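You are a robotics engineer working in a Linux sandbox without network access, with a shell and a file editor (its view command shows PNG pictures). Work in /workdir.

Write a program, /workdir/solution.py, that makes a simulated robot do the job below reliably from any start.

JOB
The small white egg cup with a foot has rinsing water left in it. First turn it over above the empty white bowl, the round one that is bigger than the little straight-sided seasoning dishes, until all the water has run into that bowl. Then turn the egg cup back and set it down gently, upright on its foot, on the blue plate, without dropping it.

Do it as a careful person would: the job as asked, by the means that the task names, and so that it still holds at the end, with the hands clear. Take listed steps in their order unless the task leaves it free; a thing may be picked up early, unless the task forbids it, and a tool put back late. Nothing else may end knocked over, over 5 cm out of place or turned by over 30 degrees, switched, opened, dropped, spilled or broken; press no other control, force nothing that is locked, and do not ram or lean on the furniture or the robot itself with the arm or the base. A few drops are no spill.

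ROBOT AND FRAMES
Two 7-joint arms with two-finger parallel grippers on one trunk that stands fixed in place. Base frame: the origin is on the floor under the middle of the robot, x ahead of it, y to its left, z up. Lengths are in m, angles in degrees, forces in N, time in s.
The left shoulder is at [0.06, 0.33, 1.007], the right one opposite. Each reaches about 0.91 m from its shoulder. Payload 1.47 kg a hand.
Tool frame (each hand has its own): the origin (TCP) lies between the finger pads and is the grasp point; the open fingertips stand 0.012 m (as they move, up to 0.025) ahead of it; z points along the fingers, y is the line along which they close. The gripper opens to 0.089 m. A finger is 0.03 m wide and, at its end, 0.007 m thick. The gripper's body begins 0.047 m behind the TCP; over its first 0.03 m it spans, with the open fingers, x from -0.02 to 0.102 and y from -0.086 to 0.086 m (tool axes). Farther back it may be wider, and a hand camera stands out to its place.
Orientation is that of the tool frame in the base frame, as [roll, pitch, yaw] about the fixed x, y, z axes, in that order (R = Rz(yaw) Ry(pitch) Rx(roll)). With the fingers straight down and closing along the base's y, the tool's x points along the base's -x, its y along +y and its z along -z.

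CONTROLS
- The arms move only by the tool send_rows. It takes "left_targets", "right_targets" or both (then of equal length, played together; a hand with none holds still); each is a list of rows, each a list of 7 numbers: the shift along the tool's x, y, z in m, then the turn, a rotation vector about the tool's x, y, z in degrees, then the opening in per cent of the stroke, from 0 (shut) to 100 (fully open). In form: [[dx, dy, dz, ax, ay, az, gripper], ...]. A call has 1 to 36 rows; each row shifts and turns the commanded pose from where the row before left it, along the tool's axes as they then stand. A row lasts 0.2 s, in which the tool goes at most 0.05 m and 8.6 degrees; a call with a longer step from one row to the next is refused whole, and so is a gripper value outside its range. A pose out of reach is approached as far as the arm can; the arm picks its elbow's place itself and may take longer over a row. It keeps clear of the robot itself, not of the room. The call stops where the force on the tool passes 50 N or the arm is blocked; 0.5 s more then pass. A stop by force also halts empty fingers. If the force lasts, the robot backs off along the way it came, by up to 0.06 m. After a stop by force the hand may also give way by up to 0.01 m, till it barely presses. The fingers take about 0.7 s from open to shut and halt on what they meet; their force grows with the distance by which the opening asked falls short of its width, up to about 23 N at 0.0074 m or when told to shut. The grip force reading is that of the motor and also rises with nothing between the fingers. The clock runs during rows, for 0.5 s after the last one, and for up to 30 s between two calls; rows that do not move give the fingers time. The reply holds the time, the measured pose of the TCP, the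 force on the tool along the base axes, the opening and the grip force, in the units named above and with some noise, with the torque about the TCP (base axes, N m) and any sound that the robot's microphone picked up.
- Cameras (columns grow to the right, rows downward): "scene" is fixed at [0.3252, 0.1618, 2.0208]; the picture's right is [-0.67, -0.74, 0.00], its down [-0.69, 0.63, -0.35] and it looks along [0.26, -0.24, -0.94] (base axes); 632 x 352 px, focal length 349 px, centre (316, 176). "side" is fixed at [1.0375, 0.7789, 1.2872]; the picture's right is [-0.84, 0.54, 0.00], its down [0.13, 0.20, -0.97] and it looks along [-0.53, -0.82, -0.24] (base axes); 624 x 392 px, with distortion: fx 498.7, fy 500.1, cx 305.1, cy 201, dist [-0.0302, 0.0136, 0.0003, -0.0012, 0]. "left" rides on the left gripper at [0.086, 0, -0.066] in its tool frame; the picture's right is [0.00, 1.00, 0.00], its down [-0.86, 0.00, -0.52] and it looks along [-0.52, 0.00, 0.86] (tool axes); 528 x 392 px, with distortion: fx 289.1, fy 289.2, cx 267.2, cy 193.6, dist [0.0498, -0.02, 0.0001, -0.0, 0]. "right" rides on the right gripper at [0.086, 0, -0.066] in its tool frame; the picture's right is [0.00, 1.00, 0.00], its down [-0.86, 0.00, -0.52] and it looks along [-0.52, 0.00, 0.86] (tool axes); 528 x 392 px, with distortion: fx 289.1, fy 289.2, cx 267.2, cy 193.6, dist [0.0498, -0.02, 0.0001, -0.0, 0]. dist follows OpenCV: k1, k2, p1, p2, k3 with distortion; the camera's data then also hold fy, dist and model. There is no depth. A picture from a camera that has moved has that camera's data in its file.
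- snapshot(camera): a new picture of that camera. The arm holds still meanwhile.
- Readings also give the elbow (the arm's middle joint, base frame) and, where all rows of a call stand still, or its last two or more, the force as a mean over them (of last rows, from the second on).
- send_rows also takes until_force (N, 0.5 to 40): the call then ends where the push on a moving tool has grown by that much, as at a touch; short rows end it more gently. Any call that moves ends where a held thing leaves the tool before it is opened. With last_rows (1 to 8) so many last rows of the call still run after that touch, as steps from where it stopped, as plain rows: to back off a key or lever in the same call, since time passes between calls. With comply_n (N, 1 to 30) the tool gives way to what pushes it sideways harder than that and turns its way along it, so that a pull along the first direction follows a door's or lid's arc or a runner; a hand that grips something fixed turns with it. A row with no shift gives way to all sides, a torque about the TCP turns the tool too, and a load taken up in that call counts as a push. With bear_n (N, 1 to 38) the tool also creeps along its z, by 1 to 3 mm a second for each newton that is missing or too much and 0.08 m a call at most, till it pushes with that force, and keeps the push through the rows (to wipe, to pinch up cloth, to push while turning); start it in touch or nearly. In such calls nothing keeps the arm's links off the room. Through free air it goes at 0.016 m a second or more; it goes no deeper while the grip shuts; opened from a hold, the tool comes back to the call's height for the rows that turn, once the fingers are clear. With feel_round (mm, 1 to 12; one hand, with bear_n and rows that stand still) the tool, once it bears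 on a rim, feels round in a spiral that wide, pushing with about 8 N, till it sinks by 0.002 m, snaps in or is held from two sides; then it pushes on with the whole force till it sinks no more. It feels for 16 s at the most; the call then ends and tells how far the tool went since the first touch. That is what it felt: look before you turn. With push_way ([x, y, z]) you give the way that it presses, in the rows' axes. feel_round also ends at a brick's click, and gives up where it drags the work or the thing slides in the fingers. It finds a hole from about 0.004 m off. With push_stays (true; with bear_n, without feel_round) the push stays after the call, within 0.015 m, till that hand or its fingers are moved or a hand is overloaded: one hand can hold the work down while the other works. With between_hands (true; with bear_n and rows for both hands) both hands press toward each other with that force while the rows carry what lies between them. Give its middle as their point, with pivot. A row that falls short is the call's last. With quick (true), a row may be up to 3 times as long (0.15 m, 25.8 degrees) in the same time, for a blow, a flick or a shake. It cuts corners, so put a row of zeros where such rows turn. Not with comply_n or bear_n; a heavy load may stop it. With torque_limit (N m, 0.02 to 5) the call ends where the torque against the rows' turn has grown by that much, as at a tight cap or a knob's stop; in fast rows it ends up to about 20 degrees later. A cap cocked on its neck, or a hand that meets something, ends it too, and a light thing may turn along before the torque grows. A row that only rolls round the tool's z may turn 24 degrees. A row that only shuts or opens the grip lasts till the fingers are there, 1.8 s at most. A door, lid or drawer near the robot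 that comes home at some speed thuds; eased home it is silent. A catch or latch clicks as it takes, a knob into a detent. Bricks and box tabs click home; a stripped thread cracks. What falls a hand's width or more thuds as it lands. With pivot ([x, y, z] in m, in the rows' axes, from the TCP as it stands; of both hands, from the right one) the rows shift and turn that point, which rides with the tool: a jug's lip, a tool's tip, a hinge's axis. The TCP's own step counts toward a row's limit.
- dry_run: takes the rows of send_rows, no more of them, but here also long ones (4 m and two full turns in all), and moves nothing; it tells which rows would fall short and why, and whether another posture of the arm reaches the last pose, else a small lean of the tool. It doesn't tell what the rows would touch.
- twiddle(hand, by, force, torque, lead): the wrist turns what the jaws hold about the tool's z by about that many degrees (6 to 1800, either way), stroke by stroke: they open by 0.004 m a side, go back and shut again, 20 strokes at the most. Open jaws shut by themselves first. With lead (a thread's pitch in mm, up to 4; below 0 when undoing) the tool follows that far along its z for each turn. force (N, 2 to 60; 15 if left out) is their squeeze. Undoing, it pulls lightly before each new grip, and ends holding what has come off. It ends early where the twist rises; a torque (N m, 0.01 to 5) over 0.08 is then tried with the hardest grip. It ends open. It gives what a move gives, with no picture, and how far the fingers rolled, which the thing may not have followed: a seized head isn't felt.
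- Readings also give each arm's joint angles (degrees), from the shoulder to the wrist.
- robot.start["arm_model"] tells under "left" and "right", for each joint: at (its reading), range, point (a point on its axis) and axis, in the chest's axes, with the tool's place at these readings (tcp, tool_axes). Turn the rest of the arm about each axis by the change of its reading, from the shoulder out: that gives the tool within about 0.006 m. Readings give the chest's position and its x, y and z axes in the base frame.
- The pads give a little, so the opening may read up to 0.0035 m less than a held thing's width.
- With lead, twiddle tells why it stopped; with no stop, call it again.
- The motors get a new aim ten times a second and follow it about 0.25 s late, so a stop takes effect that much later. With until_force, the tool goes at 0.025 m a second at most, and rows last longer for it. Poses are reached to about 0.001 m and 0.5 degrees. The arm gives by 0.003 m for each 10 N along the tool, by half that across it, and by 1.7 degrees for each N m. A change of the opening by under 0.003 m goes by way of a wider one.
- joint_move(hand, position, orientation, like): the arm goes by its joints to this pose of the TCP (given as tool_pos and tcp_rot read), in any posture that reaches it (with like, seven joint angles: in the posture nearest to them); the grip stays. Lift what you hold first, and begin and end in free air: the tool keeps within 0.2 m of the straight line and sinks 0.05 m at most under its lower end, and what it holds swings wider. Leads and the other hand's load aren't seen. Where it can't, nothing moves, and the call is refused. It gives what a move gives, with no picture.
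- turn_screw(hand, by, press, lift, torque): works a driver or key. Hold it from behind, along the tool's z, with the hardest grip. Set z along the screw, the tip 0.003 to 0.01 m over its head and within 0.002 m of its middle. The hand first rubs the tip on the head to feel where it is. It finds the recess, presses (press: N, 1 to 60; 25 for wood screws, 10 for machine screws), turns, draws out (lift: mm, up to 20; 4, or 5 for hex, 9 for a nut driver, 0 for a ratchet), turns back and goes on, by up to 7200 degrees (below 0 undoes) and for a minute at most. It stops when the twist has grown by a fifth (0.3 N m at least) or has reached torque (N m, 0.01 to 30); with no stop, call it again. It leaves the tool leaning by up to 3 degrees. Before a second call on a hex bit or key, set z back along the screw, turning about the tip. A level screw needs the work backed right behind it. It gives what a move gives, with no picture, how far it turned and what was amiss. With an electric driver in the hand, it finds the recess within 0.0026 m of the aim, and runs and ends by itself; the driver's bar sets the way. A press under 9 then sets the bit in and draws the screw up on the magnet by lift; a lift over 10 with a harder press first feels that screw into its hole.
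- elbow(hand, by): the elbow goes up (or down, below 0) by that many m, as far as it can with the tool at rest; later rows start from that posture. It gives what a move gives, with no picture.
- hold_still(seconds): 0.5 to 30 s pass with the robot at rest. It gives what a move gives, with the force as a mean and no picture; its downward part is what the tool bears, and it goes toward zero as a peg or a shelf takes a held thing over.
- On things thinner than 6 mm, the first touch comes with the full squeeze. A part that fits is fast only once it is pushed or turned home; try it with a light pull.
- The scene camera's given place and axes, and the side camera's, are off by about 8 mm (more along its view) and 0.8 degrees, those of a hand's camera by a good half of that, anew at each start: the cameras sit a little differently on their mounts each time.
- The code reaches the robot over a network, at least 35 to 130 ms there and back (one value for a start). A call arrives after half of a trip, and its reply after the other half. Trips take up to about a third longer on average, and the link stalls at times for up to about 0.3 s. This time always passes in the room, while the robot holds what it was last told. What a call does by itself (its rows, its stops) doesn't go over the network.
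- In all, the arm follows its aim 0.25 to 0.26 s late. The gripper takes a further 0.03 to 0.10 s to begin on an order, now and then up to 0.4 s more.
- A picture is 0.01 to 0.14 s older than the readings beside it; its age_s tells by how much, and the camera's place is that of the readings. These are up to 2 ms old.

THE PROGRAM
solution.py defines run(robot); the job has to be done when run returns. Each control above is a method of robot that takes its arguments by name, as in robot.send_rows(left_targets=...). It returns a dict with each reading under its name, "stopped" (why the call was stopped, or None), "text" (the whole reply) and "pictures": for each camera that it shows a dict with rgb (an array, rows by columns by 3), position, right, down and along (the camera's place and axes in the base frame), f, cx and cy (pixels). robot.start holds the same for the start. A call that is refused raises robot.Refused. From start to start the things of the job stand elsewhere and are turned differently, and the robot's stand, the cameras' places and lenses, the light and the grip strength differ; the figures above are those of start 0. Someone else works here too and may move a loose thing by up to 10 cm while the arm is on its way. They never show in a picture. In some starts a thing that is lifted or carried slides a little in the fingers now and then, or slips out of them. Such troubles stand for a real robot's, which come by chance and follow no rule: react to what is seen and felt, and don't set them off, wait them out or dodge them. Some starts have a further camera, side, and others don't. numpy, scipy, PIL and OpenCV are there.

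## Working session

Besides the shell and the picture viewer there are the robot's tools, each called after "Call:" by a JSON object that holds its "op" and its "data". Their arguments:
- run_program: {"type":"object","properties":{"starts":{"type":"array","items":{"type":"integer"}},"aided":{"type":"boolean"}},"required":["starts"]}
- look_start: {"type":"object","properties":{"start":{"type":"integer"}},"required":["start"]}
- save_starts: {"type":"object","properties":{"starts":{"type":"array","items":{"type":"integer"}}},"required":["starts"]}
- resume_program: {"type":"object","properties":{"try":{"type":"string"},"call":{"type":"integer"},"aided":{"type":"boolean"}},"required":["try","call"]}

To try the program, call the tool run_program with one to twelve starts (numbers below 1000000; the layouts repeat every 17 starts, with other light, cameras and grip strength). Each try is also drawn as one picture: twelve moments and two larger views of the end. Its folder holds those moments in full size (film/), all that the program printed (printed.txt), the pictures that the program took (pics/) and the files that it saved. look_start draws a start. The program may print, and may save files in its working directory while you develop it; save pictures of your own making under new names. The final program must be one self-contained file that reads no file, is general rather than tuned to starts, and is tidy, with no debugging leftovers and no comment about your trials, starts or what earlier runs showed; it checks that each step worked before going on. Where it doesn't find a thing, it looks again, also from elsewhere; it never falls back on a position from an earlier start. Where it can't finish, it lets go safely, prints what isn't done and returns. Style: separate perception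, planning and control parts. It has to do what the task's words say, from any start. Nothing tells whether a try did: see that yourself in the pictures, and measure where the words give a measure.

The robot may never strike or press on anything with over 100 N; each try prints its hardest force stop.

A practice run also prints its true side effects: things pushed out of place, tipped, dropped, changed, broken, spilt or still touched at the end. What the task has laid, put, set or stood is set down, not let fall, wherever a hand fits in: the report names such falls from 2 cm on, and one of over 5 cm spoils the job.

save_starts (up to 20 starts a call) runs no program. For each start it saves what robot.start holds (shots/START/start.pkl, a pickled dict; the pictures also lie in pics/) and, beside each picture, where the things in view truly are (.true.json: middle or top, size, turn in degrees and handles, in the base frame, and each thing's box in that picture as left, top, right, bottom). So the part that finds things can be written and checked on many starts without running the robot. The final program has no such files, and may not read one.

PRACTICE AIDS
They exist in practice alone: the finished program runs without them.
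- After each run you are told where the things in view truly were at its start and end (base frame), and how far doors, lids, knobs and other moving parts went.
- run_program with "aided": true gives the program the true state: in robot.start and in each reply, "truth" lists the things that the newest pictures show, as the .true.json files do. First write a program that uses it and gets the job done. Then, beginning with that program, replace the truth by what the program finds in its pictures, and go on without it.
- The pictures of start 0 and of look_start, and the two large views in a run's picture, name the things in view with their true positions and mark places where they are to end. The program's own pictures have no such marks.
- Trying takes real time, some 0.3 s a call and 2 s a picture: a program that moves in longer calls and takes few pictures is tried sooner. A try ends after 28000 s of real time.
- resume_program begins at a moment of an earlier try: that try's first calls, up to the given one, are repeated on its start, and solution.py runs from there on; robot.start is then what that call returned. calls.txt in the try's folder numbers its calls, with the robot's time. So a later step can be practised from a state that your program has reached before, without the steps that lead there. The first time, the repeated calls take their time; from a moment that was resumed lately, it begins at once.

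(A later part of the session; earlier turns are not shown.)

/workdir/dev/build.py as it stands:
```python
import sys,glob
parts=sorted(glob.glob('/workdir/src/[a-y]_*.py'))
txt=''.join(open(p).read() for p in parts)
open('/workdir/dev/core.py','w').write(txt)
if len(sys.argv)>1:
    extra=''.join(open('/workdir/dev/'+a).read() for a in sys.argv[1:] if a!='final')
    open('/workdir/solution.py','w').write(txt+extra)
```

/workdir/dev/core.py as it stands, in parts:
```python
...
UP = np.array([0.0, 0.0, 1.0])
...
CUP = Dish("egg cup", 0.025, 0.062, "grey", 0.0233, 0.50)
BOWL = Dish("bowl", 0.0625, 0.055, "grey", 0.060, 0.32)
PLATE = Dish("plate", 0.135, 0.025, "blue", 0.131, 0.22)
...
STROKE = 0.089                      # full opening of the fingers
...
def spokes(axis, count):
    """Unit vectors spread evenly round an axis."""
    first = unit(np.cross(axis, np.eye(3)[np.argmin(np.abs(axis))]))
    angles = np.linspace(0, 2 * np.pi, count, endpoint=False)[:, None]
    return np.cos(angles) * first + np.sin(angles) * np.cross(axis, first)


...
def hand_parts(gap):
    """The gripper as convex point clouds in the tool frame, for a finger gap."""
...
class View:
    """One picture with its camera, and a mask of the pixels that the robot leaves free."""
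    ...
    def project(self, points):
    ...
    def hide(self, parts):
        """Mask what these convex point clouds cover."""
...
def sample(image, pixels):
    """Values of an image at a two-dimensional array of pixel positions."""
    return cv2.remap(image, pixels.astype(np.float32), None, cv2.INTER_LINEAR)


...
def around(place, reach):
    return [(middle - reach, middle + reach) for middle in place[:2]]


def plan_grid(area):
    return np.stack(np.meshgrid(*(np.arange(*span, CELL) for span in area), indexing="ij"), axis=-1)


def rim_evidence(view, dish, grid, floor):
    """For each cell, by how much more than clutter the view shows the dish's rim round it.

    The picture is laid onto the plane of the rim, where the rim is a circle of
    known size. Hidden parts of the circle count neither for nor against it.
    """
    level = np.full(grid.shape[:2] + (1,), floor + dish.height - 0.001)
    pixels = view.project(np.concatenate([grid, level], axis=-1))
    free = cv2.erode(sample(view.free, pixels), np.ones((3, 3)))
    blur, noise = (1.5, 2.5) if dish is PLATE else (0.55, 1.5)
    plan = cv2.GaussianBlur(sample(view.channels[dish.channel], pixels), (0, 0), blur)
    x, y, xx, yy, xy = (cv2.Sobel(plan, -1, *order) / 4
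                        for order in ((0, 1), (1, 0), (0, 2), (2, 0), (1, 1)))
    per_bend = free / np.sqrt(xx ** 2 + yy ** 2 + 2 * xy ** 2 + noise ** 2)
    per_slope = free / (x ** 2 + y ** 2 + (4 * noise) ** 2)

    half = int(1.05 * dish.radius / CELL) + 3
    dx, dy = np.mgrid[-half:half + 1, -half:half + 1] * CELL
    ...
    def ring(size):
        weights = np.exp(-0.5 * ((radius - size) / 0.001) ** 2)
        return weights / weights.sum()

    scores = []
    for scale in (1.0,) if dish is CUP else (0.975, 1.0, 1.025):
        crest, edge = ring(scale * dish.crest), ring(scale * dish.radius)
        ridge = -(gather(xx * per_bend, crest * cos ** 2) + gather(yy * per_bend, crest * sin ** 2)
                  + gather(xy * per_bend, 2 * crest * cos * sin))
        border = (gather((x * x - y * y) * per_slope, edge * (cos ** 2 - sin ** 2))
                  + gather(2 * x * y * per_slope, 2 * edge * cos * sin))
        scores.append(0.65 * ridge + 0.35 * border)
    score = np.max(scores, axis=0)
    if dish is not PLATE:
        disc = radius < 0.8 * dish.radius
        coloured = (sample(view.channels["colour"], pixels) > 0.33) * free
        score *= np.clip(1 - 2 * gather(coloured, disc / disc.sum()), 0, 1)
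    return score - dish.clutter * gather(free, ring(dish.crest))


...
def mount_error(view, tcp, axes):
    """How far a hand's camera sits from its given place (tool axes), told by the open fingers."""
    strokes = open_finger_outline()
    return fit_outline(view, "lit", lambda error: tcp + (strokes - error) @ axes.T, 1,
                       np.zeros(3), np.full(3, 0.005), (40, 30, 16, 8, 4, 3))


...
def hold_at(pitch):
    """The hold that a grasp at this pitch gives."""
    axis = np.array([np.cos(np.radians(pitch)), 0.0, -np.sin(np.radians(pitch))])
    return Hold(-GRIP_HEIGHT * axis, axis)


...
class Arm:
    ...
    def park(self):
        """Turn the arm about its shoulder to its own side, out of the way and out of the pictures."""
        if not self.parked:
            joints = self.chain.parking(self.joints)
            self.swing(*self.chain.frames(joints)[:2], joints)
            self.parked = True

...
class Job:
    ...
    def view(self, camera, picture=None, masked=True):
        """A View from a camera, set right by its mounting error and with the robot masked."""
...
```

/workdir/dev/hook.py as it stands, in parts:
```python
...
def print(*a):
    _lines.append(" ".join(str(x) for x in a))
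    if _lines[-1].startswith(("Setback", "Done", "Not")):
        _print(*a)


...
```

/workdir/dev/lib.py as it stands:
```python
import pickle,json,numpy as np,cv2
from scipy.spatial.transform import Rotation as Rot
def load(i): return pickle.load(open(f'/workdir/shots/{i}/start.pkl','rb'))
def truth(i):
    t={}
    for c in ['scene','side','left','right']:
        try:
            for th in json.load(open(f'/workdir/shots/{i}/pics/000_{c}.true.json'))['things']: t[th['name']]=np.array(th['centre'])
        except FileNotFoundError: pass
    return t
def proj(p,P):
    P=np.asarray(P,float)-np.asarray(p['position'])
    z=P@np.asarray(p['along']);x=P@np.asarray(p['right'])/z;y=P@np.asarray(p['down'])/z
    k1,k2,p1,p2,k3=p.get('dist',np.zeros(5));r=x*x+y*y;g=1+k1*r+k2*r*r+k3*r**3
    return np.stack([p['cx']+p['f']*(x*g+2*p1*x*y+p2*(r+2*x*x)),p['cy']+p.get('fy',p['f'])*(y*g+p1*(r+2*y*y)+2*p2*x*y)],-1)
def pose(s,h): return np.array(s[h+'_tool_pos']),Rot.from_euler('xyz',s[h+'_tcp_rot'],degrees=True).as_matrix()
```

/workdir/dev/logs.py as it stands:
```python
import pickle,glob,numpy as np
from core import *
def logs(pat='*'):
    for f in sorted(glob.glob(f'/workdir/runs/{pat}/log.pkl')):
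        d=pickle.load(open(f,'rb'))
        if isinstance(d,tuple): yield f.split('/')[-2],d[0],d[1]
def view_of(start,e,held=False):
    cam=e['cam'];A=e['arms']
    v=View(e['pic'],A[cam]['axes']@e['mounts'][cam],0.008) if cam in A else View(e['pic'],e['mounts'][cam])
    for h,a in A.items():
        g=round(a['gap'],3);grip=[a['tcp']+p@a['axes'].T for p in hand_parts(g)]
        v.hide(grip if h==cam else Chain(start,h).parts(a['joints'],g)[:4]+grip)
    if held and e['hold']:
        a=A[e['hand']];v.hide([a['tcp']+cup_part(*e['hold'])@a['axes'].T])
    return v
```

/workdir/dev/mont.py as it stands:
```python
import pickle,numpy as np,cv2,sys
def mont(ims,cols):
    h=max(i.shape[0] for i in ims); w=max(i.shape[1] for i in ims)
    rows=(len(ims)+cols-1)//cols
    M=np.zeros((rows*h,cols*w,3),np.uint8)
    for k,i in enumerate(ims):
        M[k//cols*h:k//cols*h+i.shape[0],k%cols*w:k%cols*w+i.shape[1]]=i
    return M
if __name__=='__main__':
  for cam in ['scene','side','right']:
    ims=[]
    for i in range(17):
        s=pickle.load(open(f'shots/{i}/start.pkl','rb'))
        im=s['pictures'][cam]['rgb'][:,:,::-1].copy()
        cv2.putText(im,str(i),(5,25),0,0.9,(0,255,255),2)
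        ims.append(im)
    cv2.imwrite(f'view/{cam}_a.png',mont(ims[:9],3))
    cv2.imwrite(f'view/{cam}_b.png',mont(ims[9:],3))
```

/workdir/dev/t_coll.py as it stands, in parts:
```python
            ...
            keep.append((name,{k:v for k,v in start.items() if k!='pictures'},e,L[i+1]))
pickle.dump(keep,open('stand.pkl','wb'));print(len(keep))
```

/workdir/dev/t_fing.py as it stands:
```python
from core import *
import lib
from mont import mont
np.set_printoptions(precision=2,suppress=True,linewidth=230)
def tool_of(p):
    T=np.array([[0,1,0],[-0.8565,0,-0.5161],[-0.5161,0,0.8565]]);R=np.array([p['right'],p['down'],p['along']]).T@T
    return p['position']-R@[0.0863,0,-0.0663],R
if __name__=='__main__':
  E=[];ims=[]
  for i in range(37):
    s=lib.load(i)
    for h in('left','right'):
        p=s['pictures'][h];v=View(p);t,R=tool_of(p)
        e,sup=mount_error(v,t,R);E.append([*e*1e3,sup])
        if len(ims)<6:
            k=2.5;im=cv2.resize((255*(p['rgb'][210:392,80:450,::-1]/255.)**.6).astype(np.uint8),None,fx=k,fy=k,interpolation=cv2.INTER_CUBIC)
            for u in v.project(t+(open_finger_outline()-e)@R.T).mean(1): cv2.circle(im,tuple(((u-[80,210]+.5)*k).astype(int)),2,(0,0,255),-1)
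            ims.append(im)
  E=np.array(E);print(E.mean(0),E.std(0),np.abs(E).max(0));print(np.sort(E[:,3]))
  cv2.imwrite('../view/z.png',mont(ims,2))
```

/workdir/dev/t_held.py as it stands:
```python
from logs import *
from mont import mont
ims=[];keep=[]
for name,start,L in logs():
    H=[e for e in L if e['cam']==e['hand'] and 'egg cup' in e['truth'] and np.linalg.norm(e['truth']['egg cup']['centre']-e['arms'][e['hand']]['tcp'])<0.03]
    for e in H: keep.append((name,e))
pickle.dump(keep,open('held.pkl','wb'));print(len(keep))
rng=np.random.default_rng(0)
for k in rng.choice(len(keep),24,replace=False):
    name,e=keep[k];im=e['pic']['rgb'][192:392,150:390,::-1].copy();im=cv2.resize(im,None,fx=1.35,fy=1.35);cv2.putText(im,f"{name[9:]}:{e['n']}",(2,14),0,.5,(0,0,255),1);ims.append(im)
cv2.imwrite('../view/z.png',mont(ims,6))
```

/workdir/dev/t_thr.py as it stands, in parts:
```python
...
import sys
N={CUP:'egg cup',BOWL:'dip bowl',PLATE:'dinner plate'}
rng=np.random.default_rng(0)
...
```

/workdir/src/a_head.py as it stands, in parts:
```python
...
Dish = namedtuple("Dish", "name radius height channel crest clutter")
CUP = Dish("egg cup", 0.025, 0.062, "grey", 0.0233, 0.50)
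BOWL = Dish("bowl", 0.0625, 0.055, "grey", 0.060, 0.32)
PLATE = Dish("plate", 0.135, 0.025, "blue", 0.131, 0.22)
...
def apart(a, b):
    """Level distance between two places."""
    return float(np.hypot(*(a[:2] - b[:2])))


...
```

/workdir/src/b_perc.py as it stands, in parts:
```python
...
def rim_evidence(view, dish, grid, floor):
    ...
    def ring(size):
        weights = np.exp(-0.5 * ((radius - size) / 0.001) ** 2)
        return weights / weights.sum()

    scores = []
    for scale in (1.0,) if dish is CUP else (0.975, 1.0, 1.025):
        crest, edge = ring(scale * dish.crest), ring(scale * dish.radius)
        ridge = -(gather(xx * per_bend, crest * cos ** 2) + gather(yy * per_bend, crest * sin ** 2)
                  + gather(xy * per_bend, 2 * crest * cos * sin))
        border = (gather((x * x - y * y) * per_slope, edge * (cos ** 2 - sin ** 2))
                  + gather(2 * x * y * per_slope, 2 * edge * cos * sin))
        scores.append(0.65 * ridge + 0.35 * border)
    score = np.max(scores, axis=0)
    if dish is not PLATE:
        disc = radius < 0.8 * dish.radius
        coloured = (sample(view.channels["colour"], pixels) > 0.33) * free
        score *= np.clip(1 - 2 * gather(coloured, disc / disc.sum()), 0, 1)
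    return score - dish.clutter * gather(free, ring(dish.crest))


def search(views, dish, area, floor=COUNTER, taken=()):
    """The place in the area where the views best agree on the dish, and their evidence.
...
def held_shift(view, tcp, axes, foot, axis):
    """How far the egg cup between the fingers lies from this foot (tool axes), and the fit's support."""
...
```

View /workdir/view/z.png

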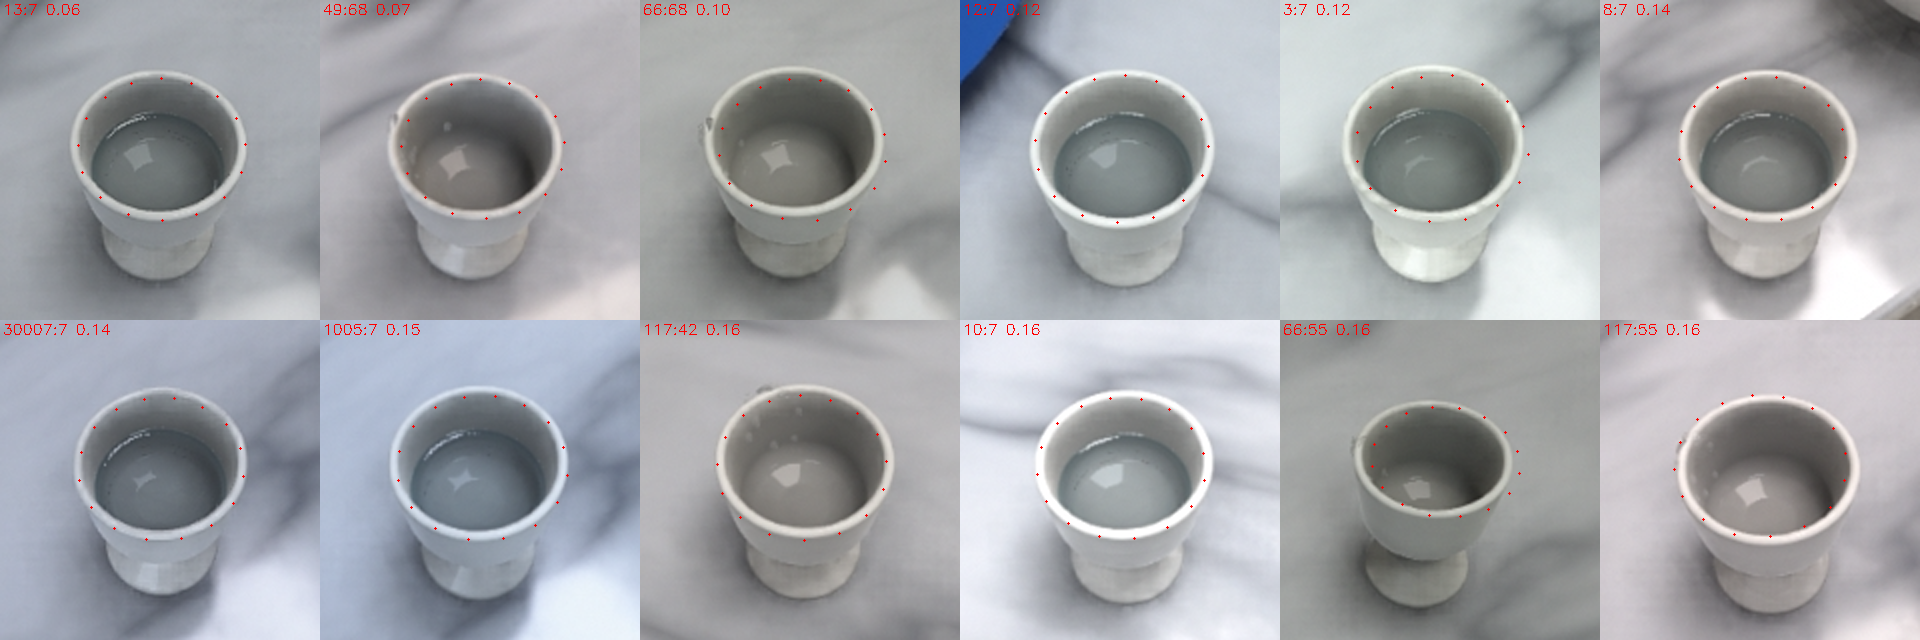

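```bash
cd /workdir/dev; cat > t_sweep.py <<'EOF'
from logs import *
import core,inspect,sys,lib
from t_fing import tool_of
np.set_printoptions(precision=2,suppress=True,linewidth=200)
keep=pickle.load(open('stand.pkl','rb'))[int(sys.argv[1])%1::2]
S={'near':[],'mid':[],'scene':[],'start':[]}
for name,start,e,e2 in keep:
    t=np.array(e['truth']['egg cup']['centre']);b=np.array(e2['truth']['dip bowl']['centre'])
    v=view_of(start,e);S['near' if e['arms'][e['hand']]['tcp'][2]<1.05 else 'mid'].append((v,t,b))
    v=view_of(start,e2)
    if sample(v.free,v.project(t+[0,0,.03]+.03*spokes(UP,8))[None]).min()>.5: S['scene'].append((v,t,b))
for i in range(37):
    s=lib.load(i);T=lib.truth(i);p=s['pictures']['right'];t,R=tool_of(p);er,_=mount_error(View(p),t,R)
    v=View(p,R@er,.008).hide([t+q@R.T for q in hand_parts(STROKE)])
    if sample(v.free,v.project(T['egg cup']+[0,0,.03]+.03*spokes(UP,8))[None]).min()>.5: S['start'].append((v,T['egg cup'],T['dip bowl']))
print({k:len(v) for k,v in S.items()})
src=inspect.getsource(core.rim_evidence)
P=[(cr,bl,sg,w,no) for cr in(.0233,.0238) for bl in(.55,.85) for sg in(.001,.0007) for w in(.65,.85) for no in (1.5,)]
for cr,bl,sg,w,no in P[int(sys.argv[1])::2]:
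    D=CUP._replace(crest=cr,clutter=0);g=dict(vars(core));g['CUP']=D
    exec(src.replace('(0.55, 1.5)',f'({bl}, {no})').replace('/ 0.001)',f'/ {sg})').replace('0.65 * ridge + 0.35',f'{w} * ridge + {1-w}'),g)
    out=f'{cr} {bl} {sg} {w} {no}'
    for k,L in S.items():
        A=[]
        for v,t,b in L:
            grid=plan_grid(around(t,.2));m=g['rim_evidence'](v,D,grid,t[2]-.031)
            d=np.linalg.norm(grid-t[:2],axis=-1);near=d<(.012 if k!='scene' else .02)
            A.append([m[near].max(),m[(d>.03)&(np.linalg.norm(grid-b[:2],axis=-1)>.0625)].max()])
        A=np.array(A);out+=f' | {k} T{np.percentile(A[:,0],[0,10,50])} F{np.percentile(A[:,1],[50,100])}'
    print(out,flush=True)
EOF
(OMP_NUM_THREADS=1 python3 t_sweep.py 0 > o0.txt & OMP_NUM_THREADS=1 python3 t_sweep.py 1 >o1.txt; wait); cat o0.txt o1.txt
```

```text
{'near': 56, 'mid': 59, 'scene': 112, 'start': 34}
0.0233 0.55 0.001 0.65 1.5 | near T[0.55 0.64 0.74] F[0.42 0.53] | mid T[0.67 0.73 0.79] F[0.45 0.58] | scene T[0.38 0.54 0.74] F[0.34 0.57] | start T[0.69 0.7  0.74] F[0.4  0.46]
0.0233 0.55 0.0007 0.65 1.5 | near T[0.62 0.71 0.81] F[0.43 0.53] | mid T[0.72 0.79 0.85] F[0.46 0.59] | scene T[0.39 0.57 0.76] F[0.35 0.58] | start T[0.71 0.72 0.77] F[0.4  0.48]
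0.0233 0.85 0.001 0.65 1.5 | near T[0.69 0.73 0.8 ] F[0.43 0.53] | mid T[0.73 0.78 0.81] F[0.45 0.57] | scene T[0.36 0.52 0.76] F[0.35 0.58] | start T[0.68 0.7  0.75] F[0.39 0.51]
0.0233 0.85 0.0007 0.65 1.5 | near T[0.75 0.78 0.82] F[0.44 0.54] | mid T[0.78 0.81 0.84] F[0.46 0.58] | scene T[0.37 0.54 0.79] F[0.35 0.59] | start T[0.69 0.72 0.78] F[0.4  0.52]
0.0238 0.55 0.001 0.65 1.5 | near T[0.55 0.65 0.75] F[0.42 0.53] | mid T[0.7  0.75 0.8 ] F[0.44 0.57] | scene T[0.52 0.66 0.76] F[0.34 0.56] | start T[0.68 0.7  0.75] F[0.39 0.48]
0.0238 0.55 0.0007 0.65 1.5 | near T[0.61 0.74 0.83] F[0.43 0.54] | mid T[0.78 0.82 0.86] F[0.46 0.59] | scene T[0.56 0.7  0.81] F[0.35 0.57] | start T[0.7  0.72 0.78] F[0.4 0.5]
0.0238 0.85 0.001 0.65 1.5 | near T[0.71 0.77 0.8 ] F[0.42 0.52] | mid T[0.77 0.79 0.82] F[0.45 0.55] | scene T[0.5  0.64 0.8 ] F[0.34 0.57] | start T[0.66 0.71 0.76] F[0.4  0.53]
0.0238 0.85 0.0007 0.65 1.5 | near T[0.77 0.82 0.85] F[0.43 0.54] | mid T[0.8  0.82 0.85] F[0.46 0.57] | scene T[0.54 0.69 0.83] F[0.35 0.59] | start T[0.68 0.72 0.79] F[0.4  0.54]
{'near': 56, 'mid': 59, 'scene': 112, 'start': 34}
0.0233 0.55 0.001 0.85 1.5 | near T[0.56 0.64 0.72] F[0.44 0.54] | mid T[0.69 0.75 0.82] F[0.46 0.58] | scene T[0.35 0.47 0.78] F[0.38 0.62] | start T[0.78 0.79 0.82] F[0.42 0.47]
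0.0233 0.55 0.0007 0.85 1.5 | near T[0.66 0.73 0.83] F[0.46 0.57] | mid T[0.76 0.84 0.89] F[0.47 0.6 ] | scene T[0.36 0.51 0.83] F[0.39 0.62] | start T[0.8  0.82 0.86] F[0.43 0.5 ]
0.0233 0.85 0.001 0.85 1.5 | near T[0.75 0.78 0.85] F[0.45 0.55] | mid T[0.78 0.83 0.88] F[0.46 0.57] | scene T[0.34 0.46 0.83] F[0.39 0.63] | start T[0.78 0.8  0.84] F[0.42 0.5 ]
0.0233 0.85 0.0007 0.85 1.5 | near T[0.82 0.84 0.9 ] F[0.46 0.57] | mid T[0.83 0.88 0.91] F[0.47 0.59] | scene T[0.35 0.49 0.86] F[0.39 0.64] | start T[0.79 0.83 0.87] F[0.43 0.52]
0.0238 0.55 0.001 0.85 1.5 | near T[0.56 0.65 0.74] F[0.44 0.57] | mid T[0.73 0.77 0.83] F[0.45 0.57] | scene T[0.46 0.63 0.82] F[0.38 0.61] | start T[0.77 0.8  0.84] F[0.41 0.48]
0.0238 0.55 0.0007 0.85 1.5 | near T[0.65 0.77 0.86] F[0.46 0.59] | mid T[0.83 0.87 0.91] F[0.46 0.59] | scene T[0.51 0.7  0.87] F[0.4  0.62] | start T[0.79 0.83 0.88] F[0.42 0.49]
0.0238 0.85 0.001 0.85 1.5 | near T[0.78 0.82 0.86] F[0.45 0.57] | mid T[0.83 0.85 0.88] F[0.45 0.54] | scene T[0.43 0.59 0.86] F[0.39 0.62] | start T[0.76 0.82 0.86] F[0.41 0.52]
0.0238 0.85 0.0007 0.85 1.5 | near T[0.86 0.89 0.91] F[0.47 0.6 ] | mid T[0.89 0.9  0.92] F[0.46 0.56] | scene T[0.49 0.67 0.89] F[0.4  0.63] | start T[0.78 0.84 0.88] F[0.42 0.54]
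```

```bash
cd /workdir/dev; cat > t_sweep2.py <<'EOF'
from logs import *
import core,inspect,sys,lib
np.set_printoptions(precision=2,suppress=True,linewidth=200)
D0,N=[(BOWL,'dip bowl'),(PLATE,'dinner plate')][int(sys.argv[1])]
S={'hand':[],'scene':[]}
rng=np.random.default_rng(0)
for k,(name,start,L) in enumerate(logs()):
    for i,e in enumerate(L):
        if e['cam']=='scene' and rng.random()<.3:
            t=np.array(L[min(i+1,len(L)-1)]['truth'][N]['centre'])
            for key,x in(('hand',L[i-1]),('scene',e)):
                v=view_of(start,x,True);vis=sample(v.free,v.project(t+[0,0,D0.height/2]+D0.crest*spokes(UP,60))[None]).mean()
                if vis>.3 and len(S[key])<70:
                    v.channels={c:v.channels[c] for c in(D0.channel,'colour')};S[key].append((v,t,vis))
print({k:len(v) for k,v in S.items()})
src=inspect.getsource(core.rim_evidence)
P=[(cr,bl,sg,w) for cr in((.060,.061) if D0 is BOWL else (.131,.133)) for bl in((.55,.85) if D0 is BOWL else (1.5,)) for sg,w in((.001,.65),(.0007,.8))]
for cr,bl,sg,w in P:
    D=D0._replace(crest=cr,clutter=0);g=dict(vars(core));g['BOWL' if D0 is BOWL else 'PLATE']=D
    exec(src.replace('(0.55, 1.5)',f'({bl}, 1.5)').replace('/ 0.001)',f'/ {sg})').replace('0.65 * ridge + 0.35',f'{w} * ridge + {1-w}'),g)
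    out=f'{cr} {bl} {sg} {w}'
    for k,L in S.items():
        A=[]
        for v,t,vis in L:
            grid=plan_grid(around(t,.2+D.radius));m=g['rim_evidence'](v,D,grid,.9)
            d=np.linalg.norm(grid-t[:2],axis=-1)
            A.append([m[d<.025].max()/vis,m[(d>.04)&(d<.2)].max()])
        A=np.array(A);out+=f' | {k} T{np.percentile(A[:,0],[0,10,50])} F{np.percentile(A[:,1],[50,100])}'
    print(out,flush=True)
EOF
(OMP_NUM_THREADS=1 python3 t_sweep2.py 0 > o0.txt & OMP_NUM_THREADS=1 python3 t_sweep2.py 1 >o1.txt; wait); cat o0.txt o1.txt
```

```text
{'hand': 48, 'scene': 70}
0.06 0.55 0.001 0.65 | hand T[0.62 0.71 0.82] F[0.24 0.4 ] | scene T[0.57 0.64 0.83] F[0.25 0.34]
0.06 0.55 0.0007 0.8 | hand T[0.7  0.81 0.91] F[0.26 0.4 ] | scene T[0.6  0.7  0.89] F[0.27 0.37]
0.06 0.85 0.001 0.65 | hand T[0.64 0.78 0.86] F[0.26 0.4 ] | scene T[0.6  0.66 0.86] F[0.25 0.35]
0.06 0.85 0.0007 0.8 | hand T[0.78 0.86 0.92] F[0.27 0.4 ] | scene T[0.63 0.72 0.9 ] F[0.27 0.38]
0.061 0.55 0.001 0.65 | hand T[0.66 0.72 0.81] F[0.25 0.41] | scene T[0.56 0.67 0.82] F[0.24 0.36]
0.061 0.55 0.0007 0.8 | hand T[0.71 0.81 0.89] F[0.28 0.41] | scene T[0.61 0.71 0.89] F[0.27 0.37]
0.061 0.85 0.001 0.65 | hand T[0.64 0.77 0.84] F[0.26 0.41] | scene T[0.6  0.69 0.84] F[0.24 0.37]
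0.061 0.85 0.0007 0.8 | hand T[0.72 0.85 0.91] F[0.28 0.41] | scene T[0.65 0.73 0.89] F[0.26 0.38]
{'hand': 43, 'scene': 70}
0.131 1.5 0.001 0.65 | hand T[0.84 0.88 0.91] F[0.09 0.12] | scene T[0.83 0.84 0.89] F[0.09 0.12]
0.131 1.5 0.0007 0.8 | hand T[0.85 0.89 0.92] F[0.11 0.14] | scene T[0.82 0.84 0.89] F[0.08 0.12]
0.133 1.5 0.001 0.65 | hand T[0.82 0.87 0.9 ] F[0.1  0.13] | scene T[0.7  0.82 0.88] F[0.09 0.11]
0.133 1.5 0.0007 0.8 | hand T[0.83 0.88 0.91] F[0.11 0.14] | scene T[0.68 0.82 0.89] F[0.08 0.11]
```

```bash
cd /workdir; sed -i 's/"grey", 0.0233, 0.50)/"grey", 0.0238, 0.55)/; s/"grey", 0.060, 0.32)/"grey", 0.0605, 0.36)/' src/a_head.py; sed -i 's/(0.55, 1.5)/(0.85, 1.5)/; s|(radius - size) / 0.001)|(radius - size) / 0.0007)|; s/0.65 \* ridge + 0.35 \* border/0.8 * ridge + 0.2 * border/' src/b_perc.py; python3 dev/build.py; cd dev; python3 t_held.py; cat > t_cal.py <<'EOF'
from logs import *
np.set_printoptions(precision=1,suppress=True,linewidth=200)
keep=pickle.load(open('stand.pkl','rb'));A=[]
for k,(name,start,e,e2) in enumerate(keep[:-1]):
    a=e['arms'][e['hand']];n2,_,f,_=keep[k+1];b=f['arms'][f['hand']]
    if a['tcp'][2]>1.1 and n2==name and b['tcp'][2]<1.05 and f['hand']==e['hand']:
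        m0=e['mounts'][e['cam']];m1,sup=mount_error(View(e['pic']),a['tcp'],a['axes']);t=np.array(f['truth']['egg cup']['centre']);r=[]
        for m in(m0,m1):
            pl,ev=search([View(f['pic'],b['axes']@m,.008)],CUP,around(t,.02),t[2]-.031);r.append(apart(pl,t))
        A.append([*(m1-m0)*1e3,sup*100,r[0]*1e3,r[1]*1e3])
        if np.abs(m1-m0).max()>.002 or r[0]>.004: print(name,np.array(A[-1]))
A=np.array(A);print(np.percentile(A,[0,10,50,90,100],axis=0))
EOF
python3 t_cal.py; cat > t_wet.py <<'EOF'
from logs import *
np.set_printoptions(precision=3,suppress=True,linewidth=200)
keep=pickle.load(open('held.pkl','rb'));R={}
def waterline(view,tcp,axes,foot,axis):
    rim = view.project(tcp + (foot + CUP.height * axis + CUP.radius * spokes(axis, 72)) @ axes.T)
    middle = rim.mean(axis=0)
    light = sample(np.log(view.channels["grey"] + 10), middle + np.linspace(0.40, 0.84, 17)[:, None, None] * (rim - middle))
    bends = np.abs(np.diff(light, 2, axis=0)).max(axis=0)
    return np.median(bends)
turned=set()
for name,e in keep:
    a=e['arms'][e['hand']];t=e['truth']['egg cup']
    if t['tilt']>90: turned.add(name)
    if t['tilt']>5 or a['gap']>.06: continue
    v=View(e['pic'],a['axes']@e['mounts'][e['cam']]);h=hold_at(30);sh,_=held_shift(v,a['tcp'],a['axes'],*h)
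    R.setdefault(name,[[],[]])[name in turned].append(waterline(v,a['tcp'],a['axes'],h.foot+sh,h.axis))
A=np.array([[w[0],min(w),max(w),d[0],max(d),d[0]/w[0],d[0]/w[-1],d[0]/max(w)] for w,d in R.values()]);print(np.percentile(A,[0,10,50,90,100],axis=0))
EOF
python3 t_wet.py
```

```text
638
009_start1 [ -0.7  -2.2  -0.4 100.    3.4   1.8]
009_start3 [ 0.   3.   0.1 88.5  3.2  1.4]
010_start400008 [ -0.6   2.9   0.1 100.    3.2   1.4]
011_start18 [-0.3 -2.7  0.3 84.6  1.1  1.1]
011_start21 [ 1.1  2.6  1.  82.7  2.   1.4]
012_start100 [-0.9  2.3 -0.6 92.3  2.1  1.4]
012_start117 [  2.1  -1.9   1.8 100.    1.8   2.4]
012_start134 [ -0.6  -3.1  -0.4 100.    3.2   1. ]
012_start32 [ -1.4  -2.1  -0.5 100.    3.3   1. ]
012_start49 [-0.1  3.   0.5 88.5  3.4  1.6]
012_start49 [-0.8  2.5  0.1 88.5  2.2  0.5]
012_start66 [-1.1  1.8 -0.  92.3  4.2  1.8]
012_start66 [-1.   2.5 -0.2 84.6  3.2  1.4]
012_start83 [ -2.5  -0.3  -1.3 100.    5.4   1.8]
[[ -2.5  -3.1  -1.3  69.2   0.7   0.5]
 [ -1.1  -1.3  -0.6  86.5   1.    1. ]
 [ -0.2   0.1  -0.  100.    1.5   1.4]
 [  0.9   2.3   0.5 100.    3.3   1.8]
 [  2.1   3.    1.8 100.    5.4   2.7]]
[[0.162 0.104 0.293 0.081 0.086 0.122 0.169 0.122]
 [0.219 0.184 0.377 0.087 0.09  0.188 0.189 0.174]
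 [0.396 0.277 0.448 0.099 0.105 0.238 0.237 0.216]
 [0.519 0.395 0.622 0.108 0.116 0.439 0.295 0.267]
 [0.716 0.533 0.775 0.138 0.141 0.572 0.783 0.316]]
```

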